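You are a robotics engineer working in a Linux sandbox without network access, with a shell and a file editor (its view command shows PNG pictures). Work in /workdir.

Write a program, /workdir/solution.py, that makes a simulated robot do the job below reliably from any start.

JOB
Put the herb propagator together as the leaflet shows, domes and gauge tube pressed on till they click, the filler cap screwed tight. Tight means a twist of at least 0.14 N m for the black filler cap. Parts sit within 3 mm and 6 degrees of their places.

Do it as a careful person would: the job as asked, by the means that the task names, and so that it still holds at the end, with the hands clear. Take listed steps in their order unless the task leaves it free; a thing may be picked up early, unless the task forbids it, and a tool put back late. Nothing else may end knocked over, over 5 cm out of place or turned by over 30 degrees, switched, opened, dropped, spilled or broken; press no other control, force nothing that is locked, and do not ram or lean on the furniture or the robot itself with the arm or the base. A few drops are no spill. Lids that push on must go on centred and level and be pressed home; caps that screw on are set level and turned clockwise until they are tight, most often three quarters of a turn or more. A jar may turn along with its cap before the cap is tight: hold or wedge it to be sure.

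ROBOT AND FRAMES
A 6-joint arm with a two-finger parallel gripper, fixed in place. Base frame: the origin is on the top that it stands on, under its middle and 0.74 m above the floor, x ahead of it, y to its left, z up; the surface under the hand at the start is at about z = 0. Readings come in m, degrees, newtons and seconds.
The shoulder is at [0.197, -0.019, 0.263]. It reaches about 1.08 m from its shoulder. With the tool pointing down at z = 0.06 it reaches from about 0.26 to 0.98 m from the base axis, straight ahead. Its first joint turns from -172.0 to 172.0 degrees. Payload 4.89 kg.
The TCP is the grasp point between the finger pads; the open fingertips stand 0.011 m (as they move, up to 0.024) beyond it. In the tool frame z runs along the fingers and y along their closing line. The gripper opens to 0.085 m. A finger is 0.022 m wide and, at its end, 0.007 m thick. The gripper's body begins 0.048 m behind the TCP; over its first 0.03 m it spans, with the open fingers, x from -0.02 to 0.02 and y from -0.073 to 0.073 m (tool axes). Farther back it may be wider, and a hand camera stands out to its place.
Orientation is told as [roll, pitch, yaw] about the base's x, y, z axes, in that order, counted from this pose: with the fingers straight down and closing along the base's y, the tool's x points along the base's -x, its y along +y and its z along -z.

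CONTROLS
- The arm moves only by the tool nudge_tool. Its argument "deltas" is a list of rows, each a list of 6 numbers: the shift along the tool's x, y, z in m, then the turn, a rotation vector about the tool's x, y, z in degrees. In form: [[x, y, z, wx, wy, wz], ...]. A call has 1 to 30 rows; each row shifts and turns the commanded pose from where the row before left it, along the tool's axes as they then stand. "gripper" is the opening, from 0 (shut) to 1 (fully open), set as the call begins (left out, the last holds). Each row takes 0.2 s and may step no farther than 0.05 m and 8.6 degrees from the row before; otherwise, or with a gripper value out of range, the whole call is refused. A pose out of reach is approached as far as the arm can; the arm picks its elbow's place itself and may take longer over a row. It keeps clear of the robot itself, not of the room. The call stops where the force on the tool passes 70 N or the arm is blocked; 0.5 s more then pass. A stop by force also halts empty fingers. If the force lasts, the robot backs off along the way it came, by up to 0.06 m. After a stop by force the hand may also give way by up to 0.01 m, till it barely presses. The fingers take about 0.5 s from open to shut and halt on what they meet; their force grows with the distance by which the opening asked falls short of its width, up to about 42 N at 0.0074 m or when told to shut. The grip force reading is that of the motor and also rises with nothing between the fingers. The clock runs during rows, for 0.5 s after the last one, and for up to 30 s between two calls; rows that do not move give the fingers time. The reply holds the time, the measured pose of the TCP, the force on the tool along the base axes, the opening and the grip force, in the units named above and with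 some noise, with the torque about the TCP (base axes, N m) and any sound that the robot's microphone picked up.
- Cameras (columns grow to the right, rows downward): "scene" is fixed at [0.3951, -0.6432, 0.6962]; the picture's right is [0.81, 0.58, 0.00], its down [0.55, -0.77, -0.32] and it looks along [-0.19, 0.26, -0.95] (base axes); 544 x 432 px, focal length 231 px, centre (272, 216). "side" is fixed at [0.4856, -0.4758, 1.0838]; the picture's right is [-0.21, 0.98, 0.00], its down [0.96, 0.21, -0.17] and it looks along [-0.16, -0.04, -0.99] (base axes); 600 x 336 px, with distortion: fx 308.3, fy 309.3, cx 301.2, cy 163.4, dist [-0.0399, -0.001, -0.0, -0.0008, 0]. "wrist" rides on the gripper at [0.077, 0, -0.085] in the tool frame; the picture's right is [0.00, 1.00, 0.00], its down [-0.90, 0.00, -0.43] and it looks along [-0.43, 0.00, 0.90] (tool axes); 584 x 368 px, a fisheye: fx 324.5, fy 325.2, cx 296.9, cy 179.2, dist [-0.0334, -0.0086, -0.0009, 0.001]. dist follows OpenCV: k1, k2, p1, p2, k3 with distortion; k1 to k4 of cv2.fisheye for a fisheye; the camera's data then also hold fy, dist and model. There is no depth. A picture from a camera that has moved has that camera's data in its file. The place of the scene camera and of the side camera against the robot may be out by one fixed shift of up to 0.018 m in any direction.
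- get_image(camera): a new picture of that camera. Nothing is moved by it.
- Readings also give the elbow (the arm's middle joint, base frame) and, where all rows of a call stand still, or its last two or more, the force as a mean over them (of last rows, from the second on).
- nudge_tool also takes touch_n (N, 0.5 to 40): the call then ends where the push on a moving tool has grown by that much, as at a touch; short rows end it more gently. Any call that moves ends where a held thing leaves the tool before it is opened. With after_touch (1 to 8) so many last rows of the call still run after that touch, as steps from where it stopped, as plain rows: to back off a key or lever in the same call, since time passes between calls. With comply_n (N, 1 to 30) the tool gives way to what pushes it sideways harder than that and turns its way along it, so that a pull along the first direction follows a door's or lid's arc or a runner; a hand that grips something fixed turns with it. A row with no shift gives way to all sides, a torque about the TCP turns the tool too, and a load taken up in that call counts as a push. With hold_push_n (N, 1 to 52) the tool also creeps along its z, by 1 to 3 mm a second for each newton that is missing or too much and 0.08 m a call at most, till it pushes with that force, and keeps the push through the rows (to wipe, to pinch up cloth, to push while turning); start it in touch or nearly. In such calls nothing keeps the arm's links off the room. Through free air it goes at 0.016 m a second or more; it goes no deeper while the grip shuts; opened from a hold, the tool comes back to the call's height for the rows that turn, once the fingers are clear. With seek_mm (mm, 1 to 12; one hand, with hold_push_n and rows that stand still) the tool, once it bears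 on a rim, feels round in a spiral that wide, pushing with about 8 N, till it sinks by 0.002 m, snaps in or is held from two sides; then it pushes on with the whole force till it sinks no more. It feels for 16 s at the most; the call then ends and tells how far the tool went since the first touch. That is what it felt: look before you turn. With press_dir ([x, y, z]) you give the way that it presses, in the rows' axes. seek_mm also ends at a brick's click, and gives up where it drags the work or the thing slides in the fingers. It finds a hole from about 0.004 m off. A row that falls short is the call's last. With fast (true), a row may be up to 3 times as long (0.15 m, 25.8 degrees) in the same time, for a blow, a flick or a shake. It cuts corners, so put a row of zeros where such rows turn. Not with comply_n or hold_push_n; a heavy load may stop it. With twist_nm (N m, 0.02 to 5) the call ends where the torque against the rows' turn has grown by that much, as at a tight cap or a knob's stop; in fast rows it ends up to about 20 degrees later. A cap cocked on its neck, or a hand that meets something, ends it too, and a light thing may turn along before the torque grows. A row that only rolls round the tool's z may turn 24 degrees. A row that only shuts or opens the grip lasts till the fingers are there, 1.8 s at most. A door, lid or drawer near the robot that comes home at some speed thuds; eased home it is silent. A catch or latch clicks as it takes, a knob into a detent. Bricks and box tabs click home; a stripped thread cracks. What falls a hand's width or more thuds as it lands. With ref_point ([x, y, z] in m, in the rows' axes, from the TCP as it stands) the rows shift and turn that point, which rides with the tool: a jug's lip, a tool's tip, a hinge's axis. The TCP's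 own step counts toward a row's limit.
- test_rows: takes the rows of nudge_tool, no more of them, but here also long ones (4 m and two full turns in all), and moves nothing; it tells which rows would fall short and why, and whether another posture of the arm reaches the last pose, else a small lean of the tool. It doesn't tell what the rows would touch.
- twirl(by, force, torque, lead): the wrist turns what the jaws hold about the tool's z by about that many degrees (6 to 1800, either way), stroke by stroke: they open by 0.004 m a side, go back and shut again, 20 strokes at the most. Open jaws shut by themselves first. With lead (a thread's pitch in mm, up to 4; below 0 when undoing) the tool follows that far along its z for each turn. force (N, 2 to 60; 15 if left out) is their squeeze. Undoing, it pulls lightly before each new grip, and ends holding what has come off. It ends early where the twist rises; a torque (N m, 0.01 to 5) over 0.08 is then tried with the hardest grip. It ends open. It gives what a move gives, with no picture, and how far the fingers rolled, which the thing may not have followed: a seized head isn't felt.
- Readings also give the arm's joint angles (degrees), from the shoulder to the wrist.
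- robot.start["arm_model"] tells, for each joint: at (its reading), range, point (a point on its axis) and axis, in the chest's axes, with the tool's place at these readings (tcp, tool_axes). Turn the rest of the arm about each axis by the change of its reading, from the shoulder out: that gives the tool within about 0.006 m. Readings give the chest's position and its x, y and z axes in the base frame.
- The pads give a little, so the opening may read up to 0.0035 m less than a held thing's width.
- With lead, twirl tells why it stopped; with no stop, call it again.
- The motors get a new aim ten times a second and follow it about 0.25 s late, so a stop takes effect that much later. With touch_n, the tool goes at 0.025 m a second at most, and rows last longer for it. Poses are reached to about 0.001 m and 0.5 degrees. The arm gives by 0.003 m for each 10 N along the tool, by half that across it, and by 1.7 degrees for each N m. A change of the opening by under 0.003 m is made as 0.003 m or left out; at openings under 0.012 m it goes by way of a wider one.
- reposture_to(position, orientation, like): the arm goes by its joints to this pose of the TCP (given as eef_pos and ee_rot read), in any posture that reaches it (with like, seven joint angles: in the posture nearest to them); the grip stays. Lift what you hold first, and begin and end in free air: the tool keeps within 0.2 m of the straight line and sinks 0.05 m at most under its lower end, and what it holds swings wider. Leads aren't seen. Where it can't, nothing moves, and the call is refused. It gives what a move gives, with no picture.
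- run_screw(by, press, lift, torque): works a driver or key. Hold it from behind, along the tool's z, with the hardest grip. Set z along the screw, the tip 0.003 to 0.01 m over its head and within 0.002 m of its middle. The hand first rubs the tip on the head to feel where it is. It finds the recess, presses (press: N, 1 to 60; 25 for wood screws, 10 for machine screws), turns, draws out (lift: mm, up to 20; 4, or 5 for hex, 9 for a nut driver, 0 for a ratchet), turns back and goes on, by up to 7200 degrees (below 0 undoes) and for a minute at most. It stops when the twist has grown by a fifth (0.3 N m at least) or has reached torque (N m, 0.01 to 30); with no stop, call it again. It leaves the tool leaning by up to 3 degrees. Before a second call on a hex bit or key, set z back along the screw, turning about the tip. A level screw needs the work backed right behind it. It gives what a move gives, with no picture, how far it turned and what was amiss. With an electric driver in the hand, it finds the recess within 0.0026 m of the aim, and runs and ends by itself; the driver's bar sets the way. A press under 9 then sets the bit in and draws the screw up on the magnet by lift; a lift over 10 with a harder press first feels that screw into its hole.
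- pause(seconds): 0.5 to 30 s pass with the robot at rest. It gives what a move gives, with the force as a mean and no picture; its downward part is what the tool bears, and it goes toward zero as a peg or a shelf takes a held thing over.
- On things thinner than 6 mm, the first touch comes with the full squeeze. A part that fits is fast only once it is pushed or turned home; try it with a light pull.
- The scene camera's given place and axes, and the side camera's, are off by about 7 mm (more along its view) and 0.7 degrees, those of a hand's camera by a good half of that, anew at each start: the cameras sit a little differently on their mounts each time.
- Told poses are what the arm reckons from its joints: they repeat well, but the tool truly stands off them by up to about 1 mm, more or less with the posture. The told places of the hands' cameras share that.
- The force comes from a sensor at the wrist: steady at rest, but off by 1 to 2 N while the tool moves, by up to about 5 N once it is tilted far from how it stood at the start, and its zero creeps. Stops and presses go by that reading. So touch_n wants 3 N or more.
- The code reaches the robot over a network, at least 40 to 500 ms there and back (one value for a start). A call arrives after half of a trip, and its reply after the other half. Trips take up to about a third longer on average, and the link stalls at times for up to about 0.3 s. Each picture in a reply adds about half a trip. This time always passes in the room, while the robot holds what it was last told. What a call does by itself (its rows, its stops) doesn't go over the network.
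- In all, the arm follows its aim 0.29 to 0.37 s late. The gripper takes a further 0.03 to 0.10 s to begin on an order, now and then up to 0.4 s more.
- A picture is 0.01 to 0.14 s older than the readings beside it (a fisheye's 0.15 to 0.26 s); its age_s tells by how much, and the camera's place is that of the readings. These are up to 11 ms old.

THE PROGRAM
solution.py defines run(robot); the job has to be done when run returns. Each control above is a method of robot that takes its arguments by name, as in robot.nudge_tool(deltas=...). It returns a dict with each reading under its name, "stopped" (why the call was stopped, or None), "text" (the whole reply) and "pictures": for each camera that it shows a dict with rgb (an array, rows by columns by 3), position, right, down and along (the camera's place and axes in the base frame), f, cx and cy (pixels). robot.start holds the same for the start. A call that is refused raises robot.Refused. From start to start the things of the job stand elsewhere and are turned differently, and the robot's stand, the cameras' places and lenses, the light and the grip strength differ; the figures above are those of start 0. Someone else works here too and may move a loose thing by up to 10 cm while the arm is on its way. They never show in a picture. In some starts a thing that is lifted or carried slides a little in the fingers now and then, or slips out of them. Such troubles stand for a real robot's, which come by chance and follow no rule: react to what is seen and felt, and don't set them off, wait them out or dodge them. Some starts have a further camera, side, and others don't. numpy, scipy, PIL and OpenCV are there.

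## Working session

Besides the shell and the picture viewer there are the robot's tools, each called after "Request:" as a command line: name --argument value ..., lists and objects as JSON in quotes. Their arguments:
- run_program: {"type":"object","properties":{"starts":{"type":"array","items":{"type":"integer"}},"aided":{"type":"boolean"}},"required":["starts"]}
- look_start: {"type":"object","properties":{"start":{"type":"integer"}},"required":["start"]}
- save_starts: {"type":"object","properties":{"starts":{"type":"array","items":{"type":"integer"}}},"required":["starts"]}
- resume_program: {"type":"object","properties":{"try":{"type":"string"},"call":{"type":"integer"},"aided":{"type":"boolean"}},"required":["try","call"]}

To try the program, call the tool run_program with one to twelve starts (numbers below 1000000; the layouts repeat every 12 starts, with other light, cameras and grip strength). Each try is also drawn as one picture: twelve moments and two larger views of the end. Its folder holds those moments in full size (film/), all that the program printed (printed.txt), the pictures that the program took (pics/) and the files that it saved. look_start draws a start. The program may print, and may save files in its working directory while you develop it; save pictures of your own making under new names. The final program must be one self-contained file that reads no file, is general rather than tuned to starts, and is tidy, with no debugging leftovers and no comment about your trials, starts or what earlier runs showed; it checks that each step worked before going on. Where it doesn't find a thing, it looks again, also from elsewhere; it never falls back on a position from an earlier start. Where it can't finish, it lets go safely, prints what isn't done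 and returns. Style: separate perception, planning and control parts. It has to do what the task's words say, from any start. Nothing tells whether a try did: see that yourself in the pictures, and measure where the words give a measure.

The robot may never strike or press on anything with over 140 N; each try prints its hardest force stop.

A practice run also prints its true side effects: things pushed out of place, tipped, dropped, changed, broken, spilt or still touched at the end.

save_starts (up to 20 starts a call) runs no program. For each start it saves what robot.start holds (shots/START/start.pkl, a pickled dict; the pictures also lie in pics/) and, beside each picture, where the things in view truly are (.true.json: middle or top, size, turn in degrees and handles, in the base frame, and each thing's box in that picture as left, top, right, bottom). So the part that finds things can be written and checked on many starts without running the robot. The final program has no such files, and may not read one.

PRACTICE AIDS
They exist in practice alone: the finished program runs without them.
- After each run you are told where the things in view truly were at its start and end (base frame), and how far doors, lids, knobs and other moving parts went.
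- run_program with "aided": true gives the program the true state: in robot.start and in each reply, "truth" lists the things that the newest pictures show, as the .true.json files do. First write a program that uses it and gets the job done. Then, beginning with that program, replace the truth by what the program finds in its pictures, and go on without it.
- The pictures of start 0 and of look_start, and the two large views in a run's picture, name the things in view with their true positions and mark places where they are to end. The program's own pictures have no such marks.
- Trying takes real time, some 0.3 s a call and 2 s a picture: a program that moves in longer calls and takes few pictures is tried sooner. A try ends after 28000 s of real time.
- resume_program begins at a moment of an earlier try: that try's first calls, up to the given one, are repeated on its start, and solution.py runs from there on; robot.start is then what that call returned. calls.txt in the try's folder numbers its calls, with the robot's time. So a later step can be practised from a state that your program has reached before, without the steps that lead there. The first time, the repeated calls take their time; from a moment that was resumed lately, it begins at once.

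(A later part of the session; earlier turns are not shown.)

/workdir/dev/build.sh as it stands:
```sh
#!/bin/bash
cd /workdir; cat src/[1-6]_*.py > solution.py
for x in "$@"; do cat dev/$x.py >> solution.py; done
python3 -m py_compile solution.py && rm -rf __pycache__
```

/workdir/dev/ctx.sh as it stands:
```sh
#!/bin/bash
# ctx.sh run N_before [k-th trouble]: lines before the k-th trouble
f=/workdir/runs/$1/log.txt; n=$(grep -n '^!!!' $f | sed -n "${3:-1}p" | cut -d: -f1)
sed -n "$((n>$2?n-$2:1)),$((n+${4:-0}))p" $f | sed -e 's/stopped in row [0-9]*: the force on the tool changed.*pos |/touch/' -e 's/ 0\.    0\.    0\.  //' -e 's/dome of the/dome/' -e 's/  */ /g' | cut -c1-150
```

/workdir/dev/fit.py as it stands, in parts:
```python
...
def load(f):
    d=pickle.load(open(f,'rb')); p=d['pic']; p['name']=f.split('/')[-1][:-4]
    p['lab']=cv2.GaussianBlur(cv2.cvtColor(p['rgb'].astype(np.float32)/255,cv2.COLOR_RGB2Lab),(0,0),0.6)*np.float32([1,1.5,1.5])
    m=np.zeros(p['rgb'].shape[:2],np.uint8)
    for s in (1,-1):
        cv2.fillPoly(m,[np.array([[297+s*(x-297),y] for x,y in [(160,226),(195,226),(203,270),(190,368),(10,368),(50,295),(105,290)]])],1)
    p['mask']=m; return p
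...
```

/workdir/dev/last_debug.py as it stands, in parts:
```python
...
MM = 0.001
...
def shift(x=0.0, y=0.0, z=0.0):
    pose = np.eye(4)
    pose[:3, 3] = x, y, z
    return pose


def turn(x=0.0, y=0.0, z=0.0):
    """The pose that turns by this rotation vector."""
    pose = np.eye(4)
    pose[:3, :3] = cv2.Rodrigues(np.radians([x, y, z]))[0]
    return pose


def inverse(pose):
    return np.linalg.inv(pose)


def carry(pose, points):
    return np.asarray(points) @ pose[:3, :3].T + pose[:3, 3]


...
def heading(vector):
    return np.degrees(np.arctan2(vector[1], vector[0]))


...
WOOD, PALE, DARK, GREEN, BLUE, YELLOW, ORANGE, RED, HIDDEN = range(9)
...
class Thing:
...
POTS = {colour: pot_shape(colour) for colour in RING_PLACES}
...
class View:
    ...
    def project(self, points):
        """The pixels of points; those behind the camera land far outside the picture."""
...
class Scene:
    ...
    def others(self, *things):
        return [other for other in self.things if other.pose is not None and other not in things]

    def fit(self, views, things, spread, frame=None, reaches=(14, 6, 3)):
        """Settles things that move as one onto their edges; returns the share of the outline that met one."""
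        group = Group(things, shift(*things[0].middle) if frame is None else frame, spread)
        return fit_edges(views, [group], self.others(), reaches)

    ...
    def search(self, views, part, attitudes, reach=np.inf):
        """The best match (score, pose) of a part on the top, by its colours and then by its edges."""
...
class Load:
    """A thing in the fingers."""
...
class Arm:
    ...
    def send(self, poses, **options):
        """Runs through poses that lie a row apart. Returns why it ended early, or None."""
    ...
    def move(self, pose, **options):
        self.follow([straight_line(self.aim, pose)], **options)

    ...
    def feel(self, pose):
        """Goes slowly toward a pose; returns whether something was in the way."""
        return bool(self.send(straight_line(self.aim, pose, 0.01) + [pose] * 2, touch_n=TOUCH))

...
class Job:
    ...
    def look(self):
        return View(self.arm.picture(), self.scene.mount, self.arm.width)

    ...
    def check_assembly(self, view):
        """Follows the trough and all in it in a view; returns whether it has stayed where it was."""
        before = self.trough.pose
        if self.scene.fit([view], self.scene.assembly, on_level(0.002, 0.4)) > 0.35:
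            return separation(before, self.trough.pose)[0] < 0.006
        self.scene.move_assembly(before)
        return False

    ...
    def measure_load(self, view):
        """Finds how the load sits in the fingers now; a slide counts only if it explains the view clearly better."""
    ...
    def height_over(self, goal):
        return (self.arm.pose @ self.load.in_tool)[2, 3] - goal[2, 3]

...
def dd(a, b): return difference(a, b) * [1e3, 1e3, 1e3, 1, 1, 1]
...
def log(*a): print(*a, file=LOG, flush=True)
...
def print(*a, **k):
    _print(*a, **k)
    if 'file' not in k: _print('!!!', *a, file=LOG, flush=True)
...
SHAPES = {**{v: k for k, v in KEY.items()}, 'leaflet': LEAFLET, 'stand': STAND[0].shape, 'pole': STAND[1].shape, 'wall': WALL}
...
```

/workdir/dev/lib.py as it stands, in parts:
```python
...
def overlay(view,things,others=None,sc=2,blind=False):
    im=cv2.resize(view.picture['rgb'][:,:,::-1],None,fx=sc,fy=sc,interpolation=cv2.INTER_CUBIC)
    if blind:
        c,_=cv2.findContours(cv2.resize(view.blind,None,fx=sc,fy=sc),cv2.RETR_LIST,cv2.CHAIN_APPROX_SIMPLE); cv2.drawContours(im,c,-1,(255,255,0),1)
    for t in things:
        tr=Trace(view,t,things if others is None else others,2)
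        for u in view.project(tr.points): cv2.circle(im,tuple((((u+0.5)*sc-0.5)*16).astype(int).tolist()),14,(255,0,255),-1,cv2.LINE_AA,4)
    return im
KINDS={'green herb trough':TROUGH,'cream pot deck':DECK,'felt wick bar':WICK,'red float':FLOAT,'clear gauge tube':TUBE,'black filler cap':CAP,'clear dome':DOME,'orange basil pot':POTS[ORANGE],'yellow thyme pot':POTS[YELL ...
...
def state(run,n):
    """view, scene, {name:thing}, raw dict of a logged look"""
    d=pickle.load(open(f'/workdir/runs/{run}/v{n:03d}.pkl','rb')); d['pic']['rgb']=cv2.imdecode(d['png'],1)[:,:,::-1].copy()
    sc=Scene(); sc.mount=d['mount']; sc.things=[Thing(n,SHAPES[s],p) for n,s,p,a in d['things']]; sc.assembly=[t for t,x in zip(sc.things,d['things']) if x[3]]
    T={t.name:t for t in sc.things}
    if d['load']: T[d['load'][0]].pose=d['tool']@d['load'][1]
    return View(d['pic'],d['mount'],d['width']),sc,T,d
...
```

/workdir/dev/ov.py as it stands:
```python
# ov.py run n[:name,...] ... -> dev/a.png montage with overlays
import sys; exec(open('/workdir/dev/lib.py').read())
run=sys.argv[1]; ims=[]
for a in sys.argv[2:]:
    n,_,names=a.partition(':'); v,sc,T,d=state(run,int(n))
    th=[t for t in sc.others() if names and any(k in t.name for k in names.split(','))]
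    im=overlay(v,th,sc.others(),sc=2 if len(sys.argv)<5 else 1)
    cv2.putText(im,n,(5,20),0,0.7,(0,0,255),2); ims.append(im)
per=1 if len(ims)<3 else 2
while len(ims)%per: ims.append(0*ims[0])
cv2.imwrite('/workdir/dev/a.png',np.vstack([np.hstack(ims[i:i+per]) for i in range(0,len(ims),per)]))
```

View /workdir/dev/a.png

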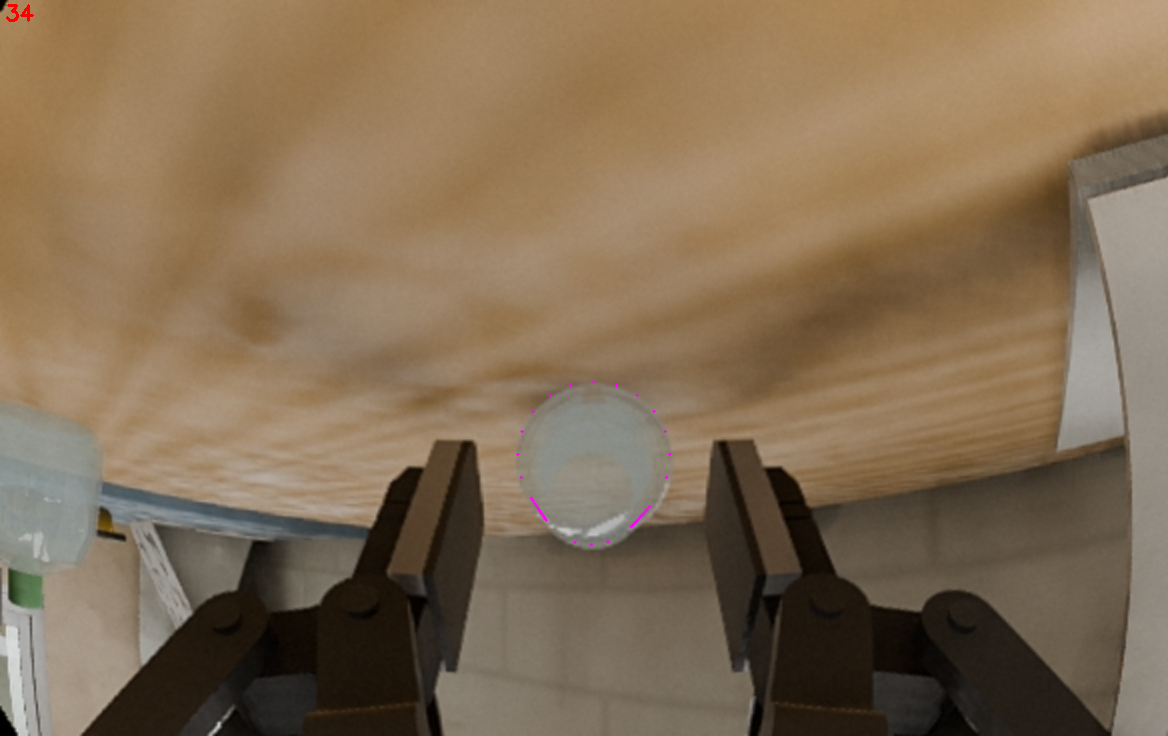

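```bash
cd /workdir && for r in runs/021_* runs/017_*; do awk -v r=${r#runs/} '/^==/{p=$2" "$4} /bears at/{b=$3} /seek_mm/{print r, p, "bears", b, $0; getline; if ($0 ~ /stop|press/) print "        ", $0; getline;  if ($0 ~ /stop|press/) print "        ", $0}' $r/log.txt; done | sed -e 's/  */ /g' | cut -c1-170
```

```text
021_start11 pot call bears 5.8 press 10 {'seek_mm': 4} [-5.8 4.7 -7.1] [0.46, -0.17, 6.14]
021_start4 pot call bears 8.4 press 10 {'seek_mm': 4} [-3.2 3.6 -9.2] [-0.9, -0.46, 6.67]
021_start4 dome the bears 4.5 press 10 {'seek_mm': 4} [ 0.5 -4.7 -2.8] [0.63, -0.76, 7.93]
 press 20 {} [ 0.8 -0.8 -0.6] [7.53, 4.03, 18.73]
 press 26 {} [ 1.8 -0.3 -1.3] [9.95, 3.66, 24.59]
021_start4 dome the bears 4.2 press 10 {'seek_mm': 4} [-2.5 -3.1 -1.3] [1.56, -0.26, 8.2]
 press 20 {} [ 1. -0.1 -0.6] [7.17, 2.04, 18.68]
 press 26 {} [ 0.9 -0.1 -0.6] [9.05, 3.7, 24.57]
021_start4 dome the bears 5.1 press 10 {'seek_mm': 4} [-0.5 -2.9 -3.5] [-0.55, 0.11, 8.03]
 stop: None | heard snap (543.3 -136.0 146.3 | h151.3 lean3.4) [0.0, -0.3, 20.5] w13.6
 press 20 {} [ 0.8 0.1 -1.1] [0.52, -0.22, 18.4]
021_start4 dome the bears 4.5 press 10 {'seek_mm': 4} [ 0.8 -0.8 -3.6] [-0.24, -0.63, 7.96]
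 stop: None | heard snap (478.9 -138.9 149.8 | h151.6 lean17.7) [-2.9, 1.2, 20.3] w13.6
 press 20 {} [ 0.6 0.1 -1.1] [-2.54, 0.88, 18.38]
021_start5 dome the bears 4.2 press 10 {'seek_mm': 4} [ 0.7 0.1 -1.3] [0.05, 1.34, 7.26]
 stop: None | heard snap (461.0 -666.4 153.4 | h118.6 lean0.4) [-2.5, 3.3, 19.8] w13.3
 press 20 {} [-0.4 0. -1.1] [-2.18, 3.29, 18.27]
021_start7 pot call bears 11.3 press 10 {'seek_mm': 4} [ 0.4 -1.4 -11.3] [0.01, -1.68, 5.7]
021_start8 pot call bears 7.5 press 10 {'seek_mm': 4} [-0.2 1.8 -7.8] [0.03, 2.04, 5.83]
017_start10 pot call bears 7.9 press 10 {'seek_mm': 4} [-2.6 1.5 -7.8] [-0.39, 1.61, 5.19]
017_start9 pot call bears 7.6 press 10 {'seek_mm': 4} [-0.5 -2.1 -8.5] [-0.68, 0.04, 6.14]
```

```bash
cd /workdir && sed -n 300,312p runs/021_start4/calls.txt | cut -c1-200; cat dev/probe.py | head -40
```

```text
300 681.6 s nudge_tool
301 684.5 s nudge_tool
302 685.1 s get_image
303 687.6 s nudge_tool
304 688.1 s get_image
305 690.6 s nudge_tool
306 691.2 s get_image
307 693.7 s nudge_tool
308 711.5 s nudge_tool
309 715.1 s nudge_tool
310 718.6 s nudge_tool
311 722.1 s nudge_tool
312 725.6 s nudge_tool
import pickle
def run(robot):
    arm=Arm(robot); j0=solve_joints(arm.pose); rng=np.random.default_rng(1); out=[]
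    for k in range(400):
        b=rng.uniform(-112,165); safe=np.array([b,15,100,115,90,0.])
        while True:
            r=rng.uniform(.12,.45); a=np.radians(b+rng.uniform(0,60))
            t=shift(.06+r*np.cos(a),r*np.sin(a),rng.uniform(.02,.4))@turn(z=rng.uniform(0,360))@turn(y=rng.choice([0,0,20,45,70]))@turn(z=rng.uniform(0,360))@TOOL_DOWN
            j=solve_joints(t)
            if j is not None and abs(j[0]-b)<45: break
        js=[j0+(safe-j0)*s/8 for s in range(1,9)]+[safe+(j-safe)*(s/22)**.6 for s in range(1,23)]
        ps=[link_frames(x)[-1] for x in js]
        try: txt=robot.test_rows(deltas=[difference(a,b).tolist() for a,b in zip([arm.aim]+ps,ps)])['text']
        except robot.Refused as e: txt='REFUSED '+str(e)
        out.append((js,txt))
    pickle.dump(out,open('probe.pkl','wb'))
```

```bash
cd /workdir && cat > dev/mkresume.py <<'E'
# mkresume.py run look  -> dev/state.py : embeds the logged state; defines restore(robot)->Job
import sys,pickle,base64,zlib
d=pickle.load(open(f'/workdir/runs/{sys.argv[1]}/v{int(sys.argv[2]):03d}.pkl','rb')); d={k:d[k] for k in('things','mount','load','width')}
open('/workdir/dev/state.py','w').write(f'''
import base64
STATE=pickle.loads(base64.b64decode({base64.b64encode(pickle.dumps(d))!r}))
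def restore(robot):
    job=Job(robot); job.scene.mount=STATE['mount']; T={{t.name:t for t in job.scene.things}}
    for n,s,p,a in STATE['things']:
        if n not in T: T[n]=Thing(n,SHAPES[s]); job.scene.things.append(T[n])
        T[n].pose=p
        if a: job.scene.assembly.append(T[n])
    if STATE['load']: job.load=Load(T[STATE['load'][0]],STATE['load'][1],STATE['width']); DBG['grasped']=job.load.in_tool
    job.T=T; job.S={{s.part.name:s for s in job.steps}}
    return job
''')
E
cat > dev/exp.py <<'E'
def run(robot):
    job=restore(robot); arm=job.arm; step=job.S[job.load.thing.name]; top=arm.pose.copy()
    def force():
        arm.send([arm.aim]*4); return np.array(arm.reply['mean force'])
    for mode in ('plain','comply','comply2'):
      for dx,dy in ((0,0),(1,-1),(3,-1),(1,1.5),(-1.5,-1)):
        arm.move(shift(dx*MM,dy*MM)@top); f0=force(); p0=arm.pose
        arm.feel(shift(z=-0.02)@arm.aim); h=job.height_over(step.goal)*1000; p1=arm.pose
        k={'plain':{}, 'comply':{'comply_n':1}, 'comply2':{'comply_n':2}}[mode]
        try:
            arm.send([arm.aim]*12,hold_push_n=7,press_dir=(-arm.aim[2,:3]).tolist(),**k)
        except robot.Refused as e: log('refused',e); return
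        arm.aim=arm.pose
        log(mode,dx,dy,'bears %.1f then %.1f'%(h,job.height_over(step.goal)*1000),'at',(arm.pose-top)[:2,3]*1000,'turn',dd(p1,arm.pose)[3:],'F',np.array(arm.reply.get('mean force',[0,0,0]))-f0,arm.reply['ft_torque'],arm.clicks)
        if dx==0 and mode=='comply': log(arm.reply['text'])
        if arm.clicks: return
        arm.move(shift(z=0.012)@arm.aim)
      v=job.look(); job.measure_load(v); job.check_assembly(v)
E
python3 dev/mkresume.py 021_start4 89 && dev/build.sh debug state exp
```

```text
(no output)
```

Request:
resume_program --try "runs/021_start4" --call 305 --aided true

```text
start 4: the program ran to its end; ended at 884 s after 91 calls; force stops 0; side effects: gr dome0 is still touched; picture: runs/022_start4/film.png
truly, at the start (base frame, m): green herb trough middle [0.551, -0.137, 0.035], turned -179.0 degrees; felt wick bar middle [0.86, -0.349, 0.009], turned 143.0 degrees; red float middle [0.282, -0.131, 0.034], turned -116.0 degrees; cream pot deck middle [0.521, -0.258, 0.01], turned 179.0 degrees; orange basil pot middle [0.787, -0.177, 0.033], turned 57.0 degrees; yellow thyme pot middle [0.934, -0.074, 0.033], turned -123.0 degrees; blue mint pot middle [0.642, 0.07, 0.033], turned -4.0 degrees; clear dome middle [0.355, 0.049, 0.031], turned -123.0 degrees; clear dome middle [0.075, -0.251, 0.031], turned 74.0 degrees; clear dome middle [0.571, -0.026, 0.031], turned -86.0 degrees; clear gauge tube middle [0.162, -0.142, 0.013], turned 97.0 degrees; black filler cap middle [0.229, -0.025, 0.008], turned 28.0 degrees
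truly, at the end (base frame, m): green herb trough middle [0.548, -0.136, 0.035], turned -180.0 degrees; felt wick bar middle [0.548, -0.136, 0.015], turned -179.0 degrees; red float middle [0.412, -0.137, 0.04], turned -70.0 degrees; cream pot deck middle [0.518, -0.135, 0.056], turned -180.0 degrees; orange basil pot middle [0.619, -0.135, 0.058], turned 57.0 degrees; yellow thyme pot middle [0.546, -0.135, 0.058], turned -136.0 degrees; blue mint pot middle [0.474, -0.136, 0.058], turned -33.0 degrees; clear dome middle [0.542, -0.134, 0.12], turned -132.0 degrees; clear dome middle [0.075, -0.251, 0.031], turned 74.0 degrees; clear dome middle [0.619, -0.135, 0.103], turned -100.0 degrees; clear gauge tube middle [0.412, -0.136, 0.076], turned 61.0 degrees; black filler cap middle [0.688, -0.135, 0.065], turned -132.0 degrees; herb propagator leaflet middle [0.515, -0.438, 0.133], turned 175.0 degrees
```

```bash
cd /workdir && grep -v 'stop:' runs/022_start4/log.txt | sed -e 's/  */ /g' | cut -c1-200
```

```text
plain 0 0 bears 4.4 then 4.1 at [-0.1 -0.7] turn [-0.1 -0.1 0. ] F [-0.11 -0.49 5.82] [0.07, -0.09, 0.0] 0
plain 1 -1 bears 3.8 then 3.3 at [ 1.9 -1.5] turn [-0.2 -0.2 0. ] F [ 0.41 -0.94 6.31] [0.08, -0.08, 0.01] 0
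plain 3 -1 bears 3.6 then 3.4 at [ 3.7 -1.4] turn [-0.1 -0.2 0.1] F [ 0.86 -1.76 6.18] [-0.08, -0.06, 0.01] 0
plain 1 1.5 bears 4.5 then 4.4 at [1.1 1.3] turn [-0.2 -0.2 -0. ] F [-0.86 -0.43 5.66] [0.09, -0.21, 0.0] 0
plain -1.5 -1 bears 4.2 then 3.8 at [-1.1 -1.5] turn [ 0.1 0. -0. ] F [ 1.77 -0.19 5.84] [-0.09, -0.1, 0.0] 0
 look 1 (544.3 -136.2 165.0 | h150.8 lean0.3) call 30 t755 real282
 INHAND dome of the yellow pot moved(tool) [2.5 1.1 0. ] tilt 7 vs 0 w13.6
 fit dome of the yellow pot 1 0.36 [ 0.01 0.03 -0.03 -0. 0. 0. ] err[ 1.7 -2.1 0.1] tilt7
 fit dome of the yellow pot 1 0.70 [ 0.58 0.09 -2.77 -0.06 5. 0. ] err[-2.2 0.2 3. ] tilt7
 fit dome of the yellow pot 1 0.68 [-2.72 0.01 0.15 -0.08 7.53 0.07] err[-1.1 -0.5 0.3] tilt7
 fit trough 10 0.71 [-0.27 0.64 0. 0. 0. 0.07] err[-2.5 -1.2 0.1] tilt0
comply 0 0 bears 6.7 then 6.3 at [ 1.3 -1. ] turn [-0.3 0.4 -0. ] F [ 0.68 -0.91 5.95] [-0.05, -0.25, 0.01] 0
t: 765.2
eef_pos: [0.5466, -0.1359, 0.1521]
ee_rot: [-0.1, 0.3, -29.2]
contact_force: [0.5, -1.2, 5.3]
mean force: [0.09, -1.14, 6.23]
ft_torque: [-0.05, -0.25, 0.01]
width: 0.0136
finger_force: 32.8
joint angles: [-30.9, 15.3, 0.0, 119.9, 134.9, 90.1, -1.8]
elbow: [0.1599, -0.052, 0.6727]
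joints allow a turn about the tool's z of: [170.0, -170.0]
chest position: [-0.0001, 0.0002, 0.2631]
chest axes: [[1.0, 0.0, 0.0001], [0.0, 1.0, 0.0], [-0.0001, 0.0, 1.0]]
comply 1 -1 bears 6.4 then 5.8 at [ 1.7 -1.4] turn [-0.2 0.4 -0. ] F [-0.16 -0.5 6.11] [-0.09, -0.22, 0.02] 0
comply 3 -1 bears 6.1 then 5.3 at [ 3.7 -2.2] turn [-0.3 0.1 -0.1] F [ 0.42 -1.12 6.19] [0.13, -0.06, 0.02] 0
comply 1 1.5 bears 6.6 then 5.9 at [1.7 0.2] turn [-0.4 0.3 0.1] F [-0.75 -0.1 6. ] [0.05, -0.16, 0.0] 0
comply -1.5 -1 bears 7.2 then 6.3 at [0.1 0.2] turn [1. 0.3 0.1] F [0.38 1.02 5.57] [0.01, -0.1, 0.0] 0
 look 2 (545.1 -134.4 164.4 | h150.8 lean0.9) call 59 t816 real342
 INHAND dome of the yellow pot moved(tool) [ 2.9 0.4 -0.6] tilt 7 vs 1 w13.6
 fit dome of the yellow pot 1 0.61 [ 0.03 0.15 -0.07 -0. 0.12 0. ] err[-1.7 0.8 2.5] tilt7
 fit dome of the yellow pot 1 0.65 [-1.19 0.08 0.72 -0.09 1.21 0.02] err[-1.3 0.6 1.8] tilt7
 fit dome of the yellow pot 1 0.67 [-2.62 -0.03 2.18 -0.35 2.26 0.05] err[-0.7 0.3 0.4] tilt7
 fit trough 10 0.81 [-0.23 0.85 0. 0. 0. 0. ] err[-2.7 -0.4 0.1] tilt0
comply2 0 0 bears 6.2 then 6.0 at [ 0.6 -0.4] turn [ 0.1 -0. 0.1] F [ 1.05 -0.15 6.21] [-0.05, -0.04, 0.01] 0
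comply2 1 -1 bears 5.7 then 4.9 at [ 2.8 -1.2] turn [ 0.7 -0.3 0.1] F [1.93 0.29 6.47] [-0.01, -0.21, 0.0] 0
comply2 3 -1 bears 5.4 then 4.5 at [ 4.2 -1.4] turn [ 0. -0. -0.] F [ 0.66 -0.78 6.67] [0.05, -0.15, -0.01] 0
comply2 1 1.5 bears 6.0 then 5.3 at [1.8 0.4] turn [-0.3 -0. -0. ] F [ 0.25 -0.32 6.65] [0.09, -0.16, 0.01] 0
comply2 -1.5 -1 bears 6.2 then 6.0 at [-0.3 0.2] turn [ 0.6 0.2 -0. ] F [ 0.89 -0.04 6.33] [0.08, -0.2, 0.02] 0
 look 3 (544.6 -134.2 164.2 | h150.8 lean0.8) call 90 t882 real396
 INHAND dome of the yellow pot moved(tool) [ 2.3 0.4 -1.8] tilt 7 vs 1 w13.6
 fit dome of the yellow pot 1 0.57 [-0.25 -0.04 -0.16 -0. -0.16 -0. ] err[-1.8 0.9 1.4] tilt7
 fit dome of the yellow pot 1 0.72 [-1.68 0. 0.42 0.01 1.06 -0. ] err[-1.4 0.6 0.9] tilt7
 fit dome of the yellow pot 1 0.68 [-3.4 -0.05 2.23 0.01 2.35 -0. ] err[-0.7 0.2 -0.7] tilt7
 fit trough 10 0.83 [ 0.16 0.11 0. 0. 0. -0.06] err[-2.6 -0.3 0.1] tilt0
```

```bash
cd /workdir && cat > dev/t.py <<'E'
exec(open('/workdir/dev/lib.py').read())
v,sc,T,d=state('021_start4',89)
for t in d['truth']: print({k:t[k] for k in t if k not in('box',)})
E
python3 dev/t.py | cut -c1-260; python3 dev/ov.py 021_start4 89:yellow,trough,deck
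```

```text
{'name': 'green herb trough', 'centre': [0.548, -0.136, 0.035], 'size': [0.35, 0.105, 0.07], 'yaw': -180.0, 'tilt': 0, 'foot_top_z': [0.0, 0.07]}
{'name': 'felt wick bar', 'centre': [0.548, -0.136, 0.015], 'size': [0.19, 0.034, 0.018], 'yaw': -179.0, 'tilt': 0, 'foot_top_z': [0.006, 0.025]}
{'name': 'red float', 'centre': [0.412, -0.137, 0.04], 'size': [0.03, 0.03, 0.068], 'yaw': -70.0, 'tilt': 0, 'foot_top_z': [0.006, 0.074]}
{'name': 'cream pot deck', 'centre': [0.518, -0.137, 0.056], 'size': [0.274, 0.085, 0.019], 'yaw': -180.0, 'tilt': 0, 'foot_top_z': [0.046, 0.065]}
{'name': 'orange basil pot', 'centre': [0.62, -0.137, 0.058], 'size': [0.056, 0.056, 0.066], 'yaw': 57.0, 'tilt': 0, 'foot_top_z': [0.025, 0.091]}
{'name': 'yellow thyme pot', 'centre': [0.546, -0.138, 0.058], 'size': [0.056, 0.056, 0.066], 'yaw': -136.0, 'tilt': 0, 'foot_top_z': [0.025, 0.091]}
{'name': 'blue mint pot', 'centre': [0.474, -0.137, 0.058], 'size': [0.056, 0.056, 0.066], 'yaw': -33.0, 'tilt': 0, 'foot_top_z': [0.025, 0.091]}
{'name': 'clear dome', 'centre': [0.545, -0.135, 0.115], 'size': [0.056, 0.056, 0.062], 'yaw': -137.0, 'tilt': 0, 'foot_top_z': [0.084, 0.147]}
{'name': 'clear dome', 'centre': [0.075, -0.251, 0.031], 'size': [0.056, 0.056, 0.062], 'yaw': 74.0, 'tilt': 0, 'foot_top_z': [0.0, 0.062]}
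{'name': 'clear dome', 'centre': [0.62, -0.137, 0.103], 'size': [0.056, 0.056, 0.062], 'yaw': -100.0, 'tilt': 0, 'foot_top_z': [0.072, 0.134]}
{'name': 'clear gauge tube', 'centre': [0.412, -0.137, 0.076], 'size': [0.025, 0.025, 0.05], 'yaw': 61.0, 'tilt': 0, 'foot_top_z': [0.051, 0.101]}
{'name': 'black filler cap', 'centre': [0.688, -0.135, 0.065], 'size': [0.036, 0.036, 0.016], 'yaw': -132.0, 'tilt': 0, 'foot_top_z': [0.057, 0.073]}
{'name': 'herb propagator leaflet', 'centre': [0.515, -0.438, 0.133], 'size': [0.42, 0.193, 0.265], 'yaw': 175.0, 'tilt': 0, 'foot_top_z': [0.0, 0.265]}
```

View /workdir/dev/a.png

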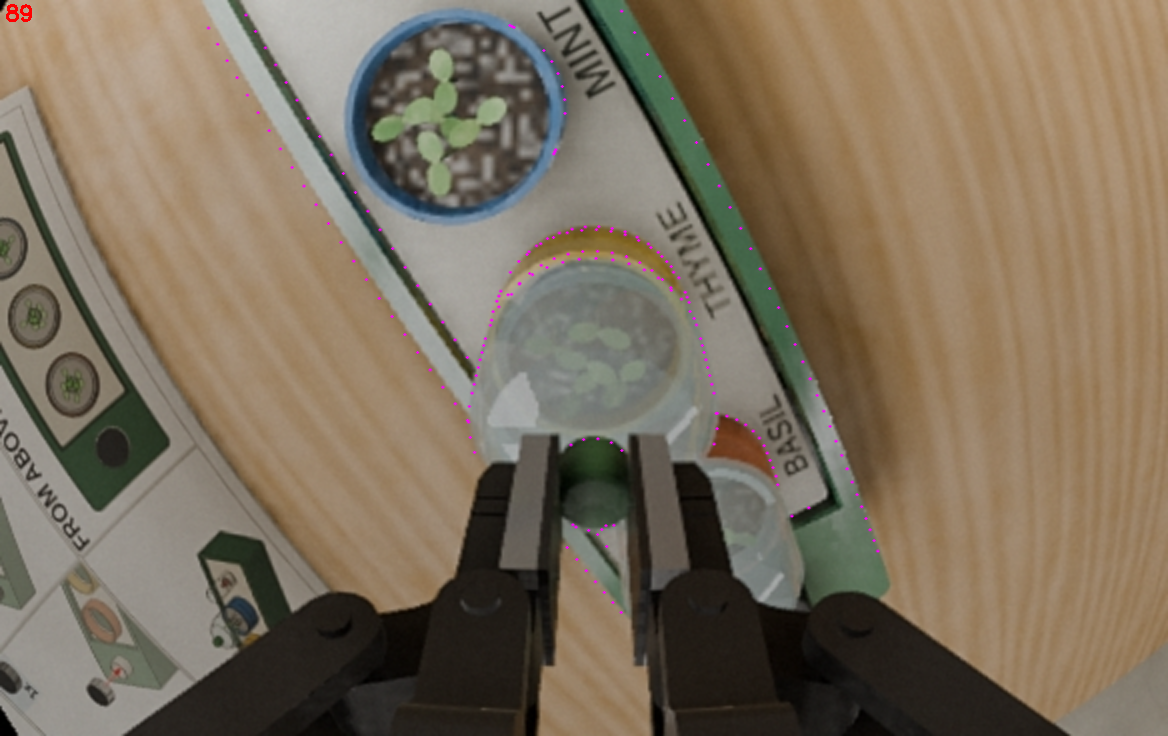

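```bash
cd /workdir && cat > dev/hist.py <<'E'
import sys; exec(open('/workdir/dev/lib.py').read())
run=sys.argv[1]; fs=sorted(glob.glob(f'/workdir/runs/{run}/v*.pkl')); last=None
for f in fs[int(sys.argv[2]):int(sys.argv[3])]:
    d=pickle.load(open(f,'rb')); out=[]
    for n,s,p,a in d['things']:
        if a and s in ('trough','deck','orange','yellow','blue'):
            c=[t for t in d['truth'] if KINDS.get(t['name']) is SHAPES[s]]
            if c:
                e=(carry(p,SHAPES[s].middle)-c[0]['centre'])*1000; out.append('%s %4.1f %4.1f'%(s[:2],*e[:2])+(' h%5.1f'%((heading(p[:3,0])-c[0]['yaw']+180)%360-180) if s in('trough','deck') else ''))
    o=' | '.join(out)
    if o!=last: print(f[-7:-4],(d['load'] or [''])[0][:8],o)
    last=o
E
python3 dev/hist.py 021_start4 8 90
```

```text
009  tr -0.1 -0.7 h  0.3
013 wick bar tr -0.1 -0.8 h  0.3
015  tr  0.5 -0.9 h  0.2
019 float tr -0.1 -0.1 h  0.3
020 float tr -0.1 -0.0 h  0.3
021  tr -0.0 -0.1 h  0.3
022  tr -0.2 -0.2 h  0.4
026 pot deck tr  1.0 -0.7 h  0.3
027 pot deck tr  1.0 -0.9 h  0.3
028  tr  4.0 -1.6 h  1.3
029  tr -0.2  0.3 h  0.5 | de -0.1  0.1 h  0.5
048 gauge tu tr -0.7  0.2 h  0.4 | de -0.7  0.1 h  0.3
049  tr -0.6  0.3 h  0.4 | de -0.6  0.3 h  0.3
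050  tr -0.7  0.2 h  0.3 | de -0.6  0.2 h  0.3
054 filler c tr -0.4 -0.5 h  0.4 | de -0.4 -0.6 h  0.4
055 filler c tr -0.6 -0.4 h  0.3 | de -0.5 -0.4 h  0.3
056  tr -0.3 -0.3 h  0.2 | de -0.2 -0.2 h  0.2
057  tr -0.5 -1.0 h  0.4 | de -0.5 -1.1 h  0.4
063 orange p tr -0.4 -0.6 h  0.4 | de -0.3 -0.6 h  0.4
064  tr -0.8 -0.7 h  0.5 | de -0.7 -0.7 h  0.4
065  tr -0.7 -0.5 h  0.5 | de -0.6 -0.6 h  0.4 | or -0.4 -0.7
069 yellow p tr -0.4 -0.3 h  0.5 | de -0.4 -0.4 h  0.4 | or -0.1 -0.4
070  tr -0.6 -0.1 h  0.5 | de  1.4  1.8 h  0.4 | or  1.7  1.7
071  tr -2.2 -1.8 h  0.8 | de -0.2 -0.1 h  0.7 | or  0.0  0.4 | ye -1.6  2.0
075 blue pot tr -2.6 -1.7 h  0.6 | de -0.5  0.2 h  0.6 | or -0.3  0.4 | ye -2.0  2.2
076  tr -2.4 -1.6 h  0.5 | de -0.4  0.3 h  0.5 | or -0.1  0.3 | ye -1.8  2.3
077  tr -2.6 -2.0 h  0.6 | de -0.6 -0.2 h  0.6 | or -0.4  0.1 | ye -2.0  1.9 | bl -0.3 -0.8
081 dome of  tr -1.9 -2.3 h  0.9 | de  0.1 -0.6 h  0.9 | or  0.4  0.1 | ye -1.3  1.6 | bl  0.5 -1.5
082  tr -1.9 -2.0 h  1.1 | de  0.1 -0.4 h  1.1 | or -0.7  0.7 | ye -1.4  1.9 | bl  0.4 -1.4
083  tr -1.2 -2.0 h  1.1 | de  0.9 -0.4 h  1.0 | or  0.1  0.6 | ye -0.6  1.9 | bl  1.2 -1.4
087 dome of  tr -2.1 -1.8 h  0.9 | de -0.0 -0.1 h  0.8 | or -0.8  0.5 | ye -1.5  2.1 | bl  0.3 -0.9
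088 dome of  tr -2.3 -1.8 h  0.8 | de -0.3 -0.0 h  0.8 | or -1.1  0.5 | ye -1.7  2.1 | bl  0.1 -0.8
089 dome of  tr -2.2 -1.9 h  0.8 | de -0.2 -0.1 h  0.7 | or -1.0  0.4 | ye -1.6  2.0 | bl  0.2 -0.9
090 dome of  tr -1.4 -1.7 h  0.7 | de -0.3  0.1 h  0.7 | or -0.1  0.5 | ye -2.8 -1.8 | bl  0.0 -0.6
```

```bash
cd /workdir && sed -n 256,282p runs/021_start4/log.txt | sed -e 's/stopped in row [0-9]*: the force on the tool changed.*pos |/touch/' -e 's/  */ /g' | cut -c1-150; dev/ctx.sh 021_start2 16 1 0; python3 dev/hist.py 021_start2 60 75 | tail -8; python3 dev/ov.py 021_start4 69:yellow,trough,deck,orange 70:yellow,trough,deck,orange
```

```text
== yellow pot call 223
 look 65 (915.5 -72.9 146.9 | h180.0 lean0.4) call 225 t539 real355
 search yellow pot 0.69 (934.0 -74.1 0.0 | h0.0 lean0.0) err[-0. -0.1 0. ] tilt0 0.3s
 grasp yellow pot 0 (934.0 -74.1 62.5 | h165.0 lean0.0) gap16.2
 look 66 (934.7 -74.1 96.9 | h165.2 lean0.4) call 229 t547 real361
 fit yellow pot 1 0.78 [ 0. 0.04 0. 0. 0. -0. ] err[-0. -0.1 0. ] tilt0
 look 67 (934.2 -74.1 61.5 | h165.2 lean0.4) call 231 t551 real363
 fit yellow pot 1 0.88 [ 0.02 -0.04 0. 0. 0. 0. ] err[ 0. -0.1 0. ] tilt0
 width 55.6
 look 68 (548.6 -136.0 152.1 | h150.4 lean0.1) call 235 t560 real371
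 INHAND yellow pot moved(tool) [-0.9 0.2 -0. ] tilt 1 vs 0 w55.6
 fit yellow pot 1 0.78 [-0.45 -0.49 -0.3 0.01 -0.11 -0. ] err[-0.7 -0.4 0.3] tilt1
 fit yellow pot 1 0.76 [-1.95 -0.43 2.6 0.37 0.73 -0.01] err[ 0.1 -1.1 -2.6] tilt1
 fit yellow pot 1 0.79 [-2.09 -0.38 2.86 0.66 0.73 -0.01] err[ 0.2 -1.2 -2.9] tilt1
 fit trough 7 0.96 [0.25 0.27 0. 0. 0. 0.02] err[-0.4 -0.3 0.1] tilt0
 look 69 (548.0 -134.2 112.4 | h150.4 lean0.1) call 238 t566 real377
 INHAND yellow pot moved(tool) [-0.5 0.2 0.3] tilt 1 vs 0 w55.6
 fit yellow pot 1 0.79 [ 0.06 -0.13 -0.01 0. -0.02 0. ] err[-0.4 -0.7 0.6] tilt1
 fit yellow pot 1 0.81 [ 0.28 -0.1 -0.39 0.27 0.32 0. ] err[-0.8 -0.6 1. ] tilt1
 fit yellow pot 1 0.80 [-1.35 -0.08 2.86 0.53 1.21 0. ] err[ 0.1 -1.3 -2.3] tilt1
 fit trough 7 0.95 [-0.19 0.14 0. 0. 0. -0.02] err[-0.6 -0.1 0.1] tilt0
 stop: touch heard None (548.8 -134.5 87.0 | h150.4 lean0.1) [-0.9, -0.4, 1.8] w55.6
 bears at 0.3
 look 70 (548.6 -134.2 166.9 | h150.5 lean0.1) call 242 t574 real384
 fit trough 7 0.66 [-1.62 -1.71 0. 0. 0. 0.32] err[-2.2 -1.8 0.1] tilt0
 fit yellow pot 1 0.70 [-1.93 0.77 0. 0. 0. 0. ] err[-1.6 2. -0.1] tilt0
== blue pot call 243
 INHAND orange pot moved(tool) [ 0.4 0.5 -0.7] tilt 1 vs 0 w55.1
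 fit orange pot 1 0.81 [-0.1 0.16 -0.2 -0. -0.09 -0. ] err[ 0.7 -0.2 -0.5] tilt1
 fit orange pot 1 0.84 [ 0.13 0.21 -0.6 -0.22 0.02 0. ] err[ 0.4 -0.4 -0.1] tilt1
 fit orange pot 1 0.85 [ 0.13 0.17 -0.58 -0.37 -0.02 0. ] err[ 0.4 -0.3 -0.1] tilt1
 fit trough 6 0.88 [-0.03 0. 0. ] err[1.3 0. 0.1] tilt0
 look 52 (141.2 482.5 113.7 | h-122.6 lean0.4) call 181 t354 real276
 INHAND orange pot moved(tool) [0.2 0.3 0.3] tilt 0 vs 0 w55.1
 fit orange pot 1 0.89 [ 0. -0.19 -0.22 -0. 0.04 0. ] err[ 0.5 -0.3 0.7] tilt0
 fit orange pot 1 0.88 [ 0.25 -0.13 -0.75 0. 0.26 0. ] err[ 0.3 -0.6 1.2] tilt0
 fit orange pot 1 0.89 [ 0.26 -0.19 -0.75 -0.07 0.25 0. ] err[ 0.3 -0.6 1.2] tilt0
 fit trough 6 0.87 [ 0.15 0.11 -0.02] err[1.5 0.1 0.1] tilt0
 stop: touch heard None (141.6 483.0 88.0 | h-122.6 lean0.4) [0.5, 0.4, 1.5] w55.1
 bears at 0.1
 look 53 (141.2 482.6 168.2 | h-122.6 lean0.4) call 185 t361 real280
 fit trough 6 0.92 [ 0.19 0.19 -0.03] err[1.6 0.3 0.1] tilt0
 fit orange pot 1 0.62 [-1.44 -2.16 0. ] err[-1.2 -2.2 -0.1] tilt0
!!! orange pot: it does not sit in its place
061  tr  1.6  0.3 h -0.4 | de  2.0  0.3 h -0.7
```

View /workdir/dev/a.png

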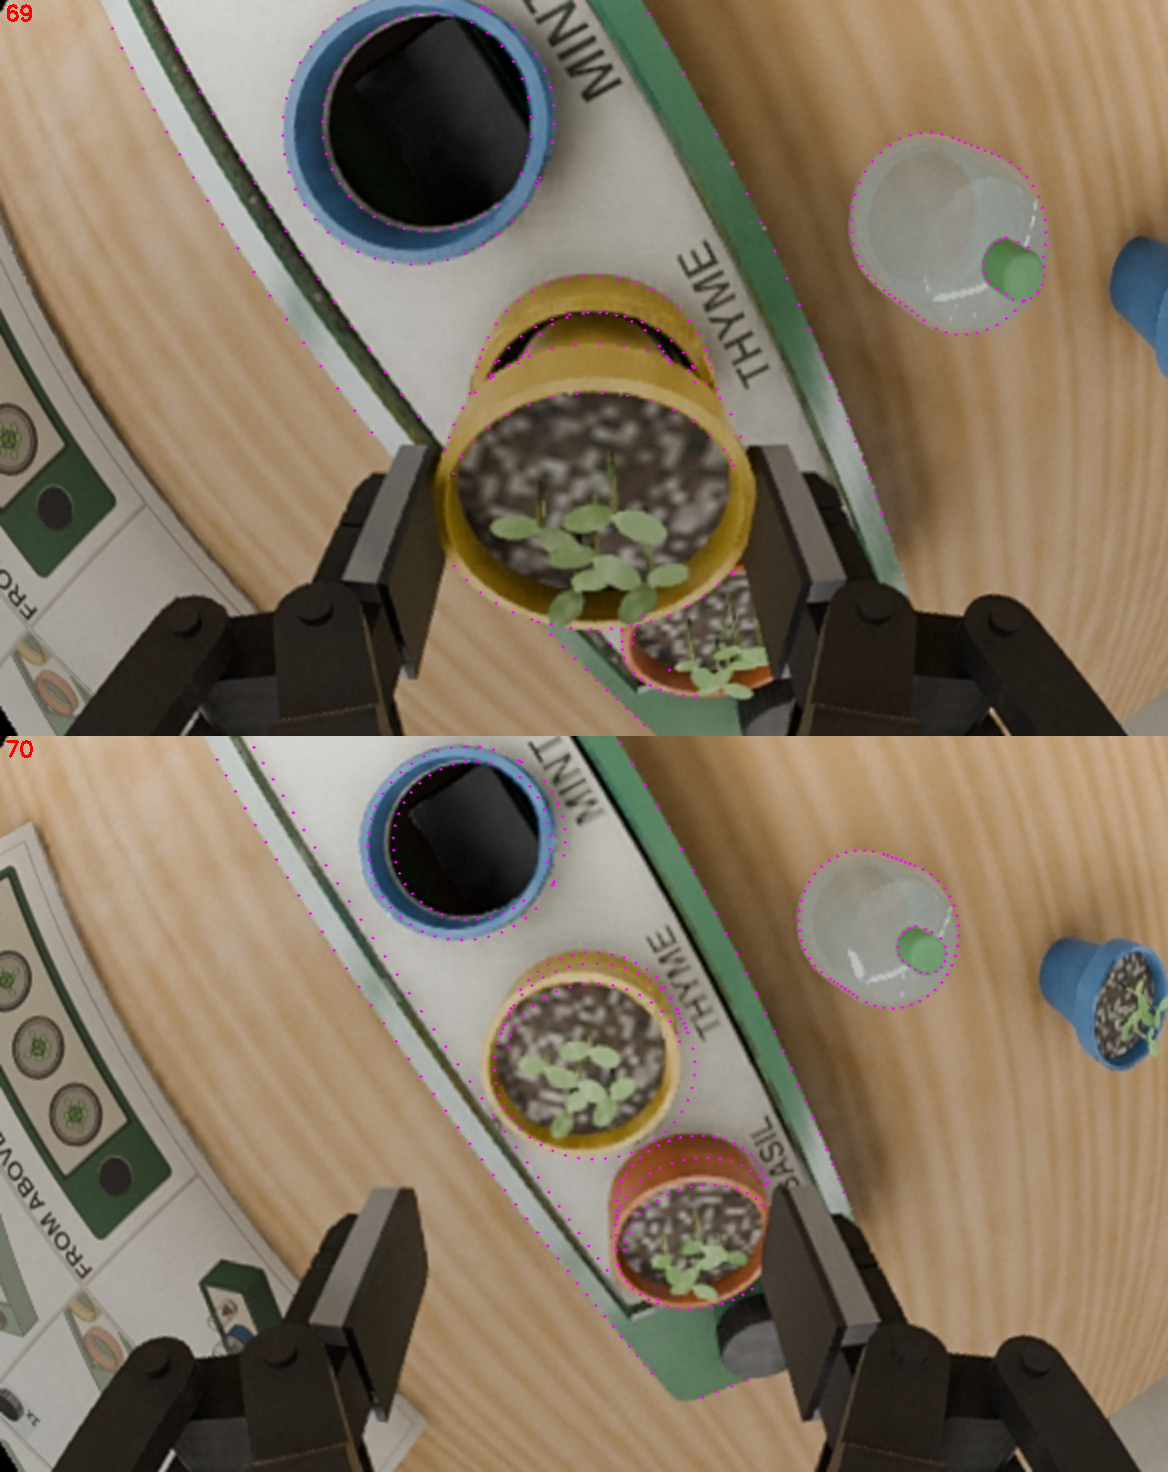

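```bash
cd /workdir
cat > dev/t.py <<'E'
exec(open('/workdir/dev/lib.py').read())
for r in sorted(glob.glob('/workdir/runs/021_*')+glob.glob('/workdir/runs/017_*')):
    d=pickle.load(open(sorted(glob.glob(r+'/v*.pkl'))[-1],'rb')); T={t['name']:t for t in d['truth']}
    if not all(k in T for k in('green herb trough','cream pot deck')): continue
    tr=T['green herb trough']; F=shift(*tr['centre'][:2])@turn(z=tr['yaw']); out=[]
    for t in d['truth']:
        p=carry(inverse(F),t['centre'])*1000
        if abs(p[1])<10 and abs(p[0])<170 and t is not tr: out.append('%s %.1f %.1f %.0f'%(t['name'].split()[-1][:4] if 'pot' not in t['name'][-3:] else t['name'][:3],*p))
    print(r[-8:],' | '.join(out))
E
python3 dev/t.py; for r in runs/021_* runs/017_*; do awk -v r=${r#runs/} '/grasp/{f=1} /INHAND/{if(f){print r,$0}; f=0}' $r/log.txt; done | sed -e 's/  */ /g; s/\[ /[/; s/dome of the/dome/' | python3 -c "
import sys,re
for l in sys.stdin:
    v=[float(x) for x in re.search(r'\[(.*)\]',l).group(1).split()]; a,b=map(int,re.search(r'tilt (\d+) vs (\d+)',l).groups())
    if max(map(abs,v))>1.6 or abs(a-b)>1: print(l.strip())
"
```

```text
7_start1 bar -1.0 -0.0 15 | floa 135.0 0.4 40 | deck 29.0 0.5 56 | ora -72.0 1.7 58 | yel -0.0 1.0 58 | blu 72.0 1.3 58 | dome -0.0 1.0 103 | dome -72.0 1.7 103 | dome 72.0 1.3 103 | tube 136.0 1.4 76 | cap -140.0 -0.4 65
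_start10 bar 0.0 0.0 15 | floa 135.1 -0.2 40 | deck 27.5 -0.4 56 | ora -73.4 0.1 58 | yel -0.3 -0.9 58 | blu 70.8 -1.3 58 | dome 70.8 -1.3 103 | dome -73.4 0.1 103 | dome -0.3 -0.9 103 | tube 133.8 -0.8 76 | cap -140.1 1.0 65
7_start2 
7_start9 bar 1.0 0.0 15 | floa 135.0 -1.0 40 | deck 28.0 0.0 56 | ora -73.0 2.0 58 | yel -1.0 0.0 58 | blu 70.0 -1.0 58 | dome -1.0 0.0 103 | dome -73.0 2.0 103 | dome 70.0 -1.0 103 | tube 134.0 -1.0 76 | cap -140.0 1.0 65
1_start0 bar -1.0 -0.1 17
_start11 bar 1.0 -0.1 15 | floa 136.1 -2.1 40 | deck 28.0 -0.5 56 | ora -73.1 0.8 58 | yel -1.1 -0.9 58 | blu 71.0 -1.7 58 | dome -1.1 -0.9 103 | dome -73.1 0.8 103 | dome 71.0 -1.7 103 | tube 135.1 -1.1 76 | cap -140.1 1.3 65
1_start2 bar 1.0 0.0 15 | floa 134.1 0.7 40 | deck 29.0 0.0 56 | ora -71.0 -0.5 58 | tube 136.1 -0.3 76 | cap -140.1 -0.9 65
1_start3 bar 1.0 0.1 15 | floa 134.2 0.7 40 | deck 28.1 0.9 56 | ora -73.0 1.9 58 | yel -0.3 2.0 58 | blu 70.4 1.8 58 | dome 70.4 1.8 103 | dome -0.3 2.0 103 | dome -73.0 1.9 103 | tube 134.1 1.7 76 | cap -140.3 -0.5 65
1_start4 bar 0.0 0.0 15 | floa 136.0 1.0 40 | deck 28.0 1.0 56 | ora -73.0 1.0 58 | yel 0.0 2.0 58 | blu 72.0 1.0 58 | dome 0.0 2.0 103 | dome 72.0 1.0 103 | dome -73.0 1.0 103 | tube 134.0 1.0 76 | cap -140.0 -1.0 65
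1_start5 bar -1.4 0.3 15 | floa 134.5 0.3 40 | deck 27.5 -0.1 56 | ora -73.8 -0.2 58 | yel -1.9 1.1 58 | blu 69.6 1.1 58 | dome 69.6 1.1 103 | dome -73.8 -0.2 103 | dome -1.9 1.1 103 | tube 134.0 1.2 76 | cap -139.8 -1.4 65
1_start7 bar 1.0 -0.0 15 | floa 135.0 0.6 40 | deck 29.0 0.5 56 | ora -71.0 -0.8 58 | yel -1.0 0.0 58 | blu 72.0 -0.3 58 | dome -71.0 -0.8 103 | dome 72.0 -0.3 103 | dome -1.0 0.0 103 | tube 136.0 0.6 76 | cap -140.0 -0.6 65
1_start8 bar 0.0 0.0 15 | floa 135.1 -1.2 40 | deck 28.3 -1.0 56 | ora -73.5 1.2 58 | yel -0.0 -1.4 58 | blu 71.4 -1.8 58 | dome -0.0 -1.4 103 | dome -73.5 1.2 103 | tube 134.4 -1.9 76 | cap -140.1 0.6 65
021_start2 INHAND wick bar moved(tool) [-0.8 -0.6 2.6] tilt 0 vs 0 w32.0
021_start2 INHAND pot deck moved(tool) [1.1 0.3 3.4] tilt 0 vs 0 w28.1
021_start3 INHAND pot deck moved(tool) [-0.1 0.2 2.2] tilt 0 vs 0 w28.1
021_start5 INHAND dome orange pot moved(tool) [-0.4 -0.3 5.7] tilt 0 vs 0 w13.3
021_start8 INHAND wick bar moved(tool) [0.3 -0.1 -0.6] tilt 2 vs 0 w33.2
021_start8 INHAND gauge tube moved(tool) [0.6 -0.4 -2. ] tilt 1 vs 0 w24.4
021_start8 INHAND filler cap moved(tool) [2.3 -0.6 -1.3] tilt 0 vs 0 w36.0
021_start8 INHAND dome orange pot moved(tool) [0. -0.1 1.9] tilt 0 vs 0 w13.6
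```

```bash
cd /workdir && for r in runs/021_* runs/017_*; do awk -v r=${r#runs/} '/grasp/{if(s!="")print r,s; s=$2 $3} /INHAND/{match($0,/\[.*\]/); s=s" "substr($0,RSTART,RLENGTH)} END{print r,s}' $r/log.txt; done | sed -e 's/  */ /g; s/\[ /[/g' | python3 -c "
import sys,re,numpy as np
for l in sys.stdin:
    v=np.array([[float(x) for x in m.split()] for m in re.findall(r'\[(.*?)\]',l)])
    if len(v) and (np.ptp(v,axis=0).max()>1.5 or abs(v).max()>1.8): print(l.strip()[:170])
"
cat > dev/bench.py <<'E'
# collects cases: for each logged look in aided runs
exec(open('/workdir/dev/lib.py').read())
def cases(pattern='02[1]_*'):
    for r in sorted(glob.glob('/workdir/runs/'+pattern)):
        prev=None
        for f in sorted(glob.glob(r+'/v*.pkl')):
            d=pickle.load(open(f,'rb')); n=int(f[-7:-4])
            yield os.path.basename(r),n,d,prev
            prev=d
def true_of(d,thing):
    c=[t for t in d['truth'] if KINDS.get(t['name']) is thing.shape]
    return min(c,key=lambda t:np.linalg.norm(thing.middle-t['centre'])) if c else None
E
cat > dev/t.py <<'E'
exec(open('/workdir/dev/bench.py').read())
tiles=[];seen={}
for r,n,d,prev in cases():
    if d['load'] and prev and not prev['load'] and r in('021_start3',):
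        v,sc,T,_=state(r,n); th=T[d['load'][0]]
        if th.shape in seen or th.shape in(POTS[ORANGE],): continue
        seen[th.shape]=1
        sc.fit([v],[th],(.0004,.0004,.0004,.1,.3,.1),d['tool'],(3,3))
        im=overlay(v,[th],sc.others(),3); c=(v.project(th.middle)*3).astype(int); x=np.clip(c[0]-260,0,im.shape[1]-520); y=np.clip(c[1]-260,0,im.shape[0]-480)
        tiles.append(im[y:y+480,x:x+520])
while len(tiles)%3: tiles.append(0*tiles[0])
cv2.imwrite('/workdir/dev/a.png',np.vstack([np.hstack(tiles[i:i+3]) for i in range(0,len(tiles),3)]))
E
python3 dev/t.py
```

```text
021_start11 gaugetube [0.4 0.2 1.2] [0.5 -0.5 2. ]
021_start2 wickbar [-0.8 -0.6 2.6] [-0.6 0.3 2.9]
021_start2 potdeck [1.1 0.3 3.4] [0.8 0.3 3.2]
021_start2 fillercap [-0.9 -0.3 -1.6] [-0.9 0.1 -2.1]
021_start3 potdeck [-0.1 0.2 2.2] [0.6 -0. 2.7] [0.3 -0. 2.4]
021_start4 domeof [0. 0.1 0.4] [-0. -0. -0.5] [-1.1 0. 0.5] [-0.1 0.1 0.5] [1.4 1. -1.6]
021_start4 domeof [-0.2 -0.1 0.1] [-0.9 -0.1 -0.6] [-0.6 0.3 -0.6] [0.7 0.1 -2.4] [1.2 0.7 -2.3] [0.2 0.9 -2.1] [0.3 0.6 -2.3]
021_start5 domeof [-0.4 -0.3 5.7] [-0.3 0.4 5.5] [-0.6 0. 5.6]
021_start8 gaugetube [0.6 -0.4 -2. ] [0.8 -0.2 -1.5]
021_start8 fillercap [2.3 -0.6 -1.3] [2.2 -0.6 -1.5]
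021_start8 domeof [0. -0.1 1.9] [0.8 -0.3 2.7] [0.7 0.1 2.8] [0.7 0.5 2.7]
```

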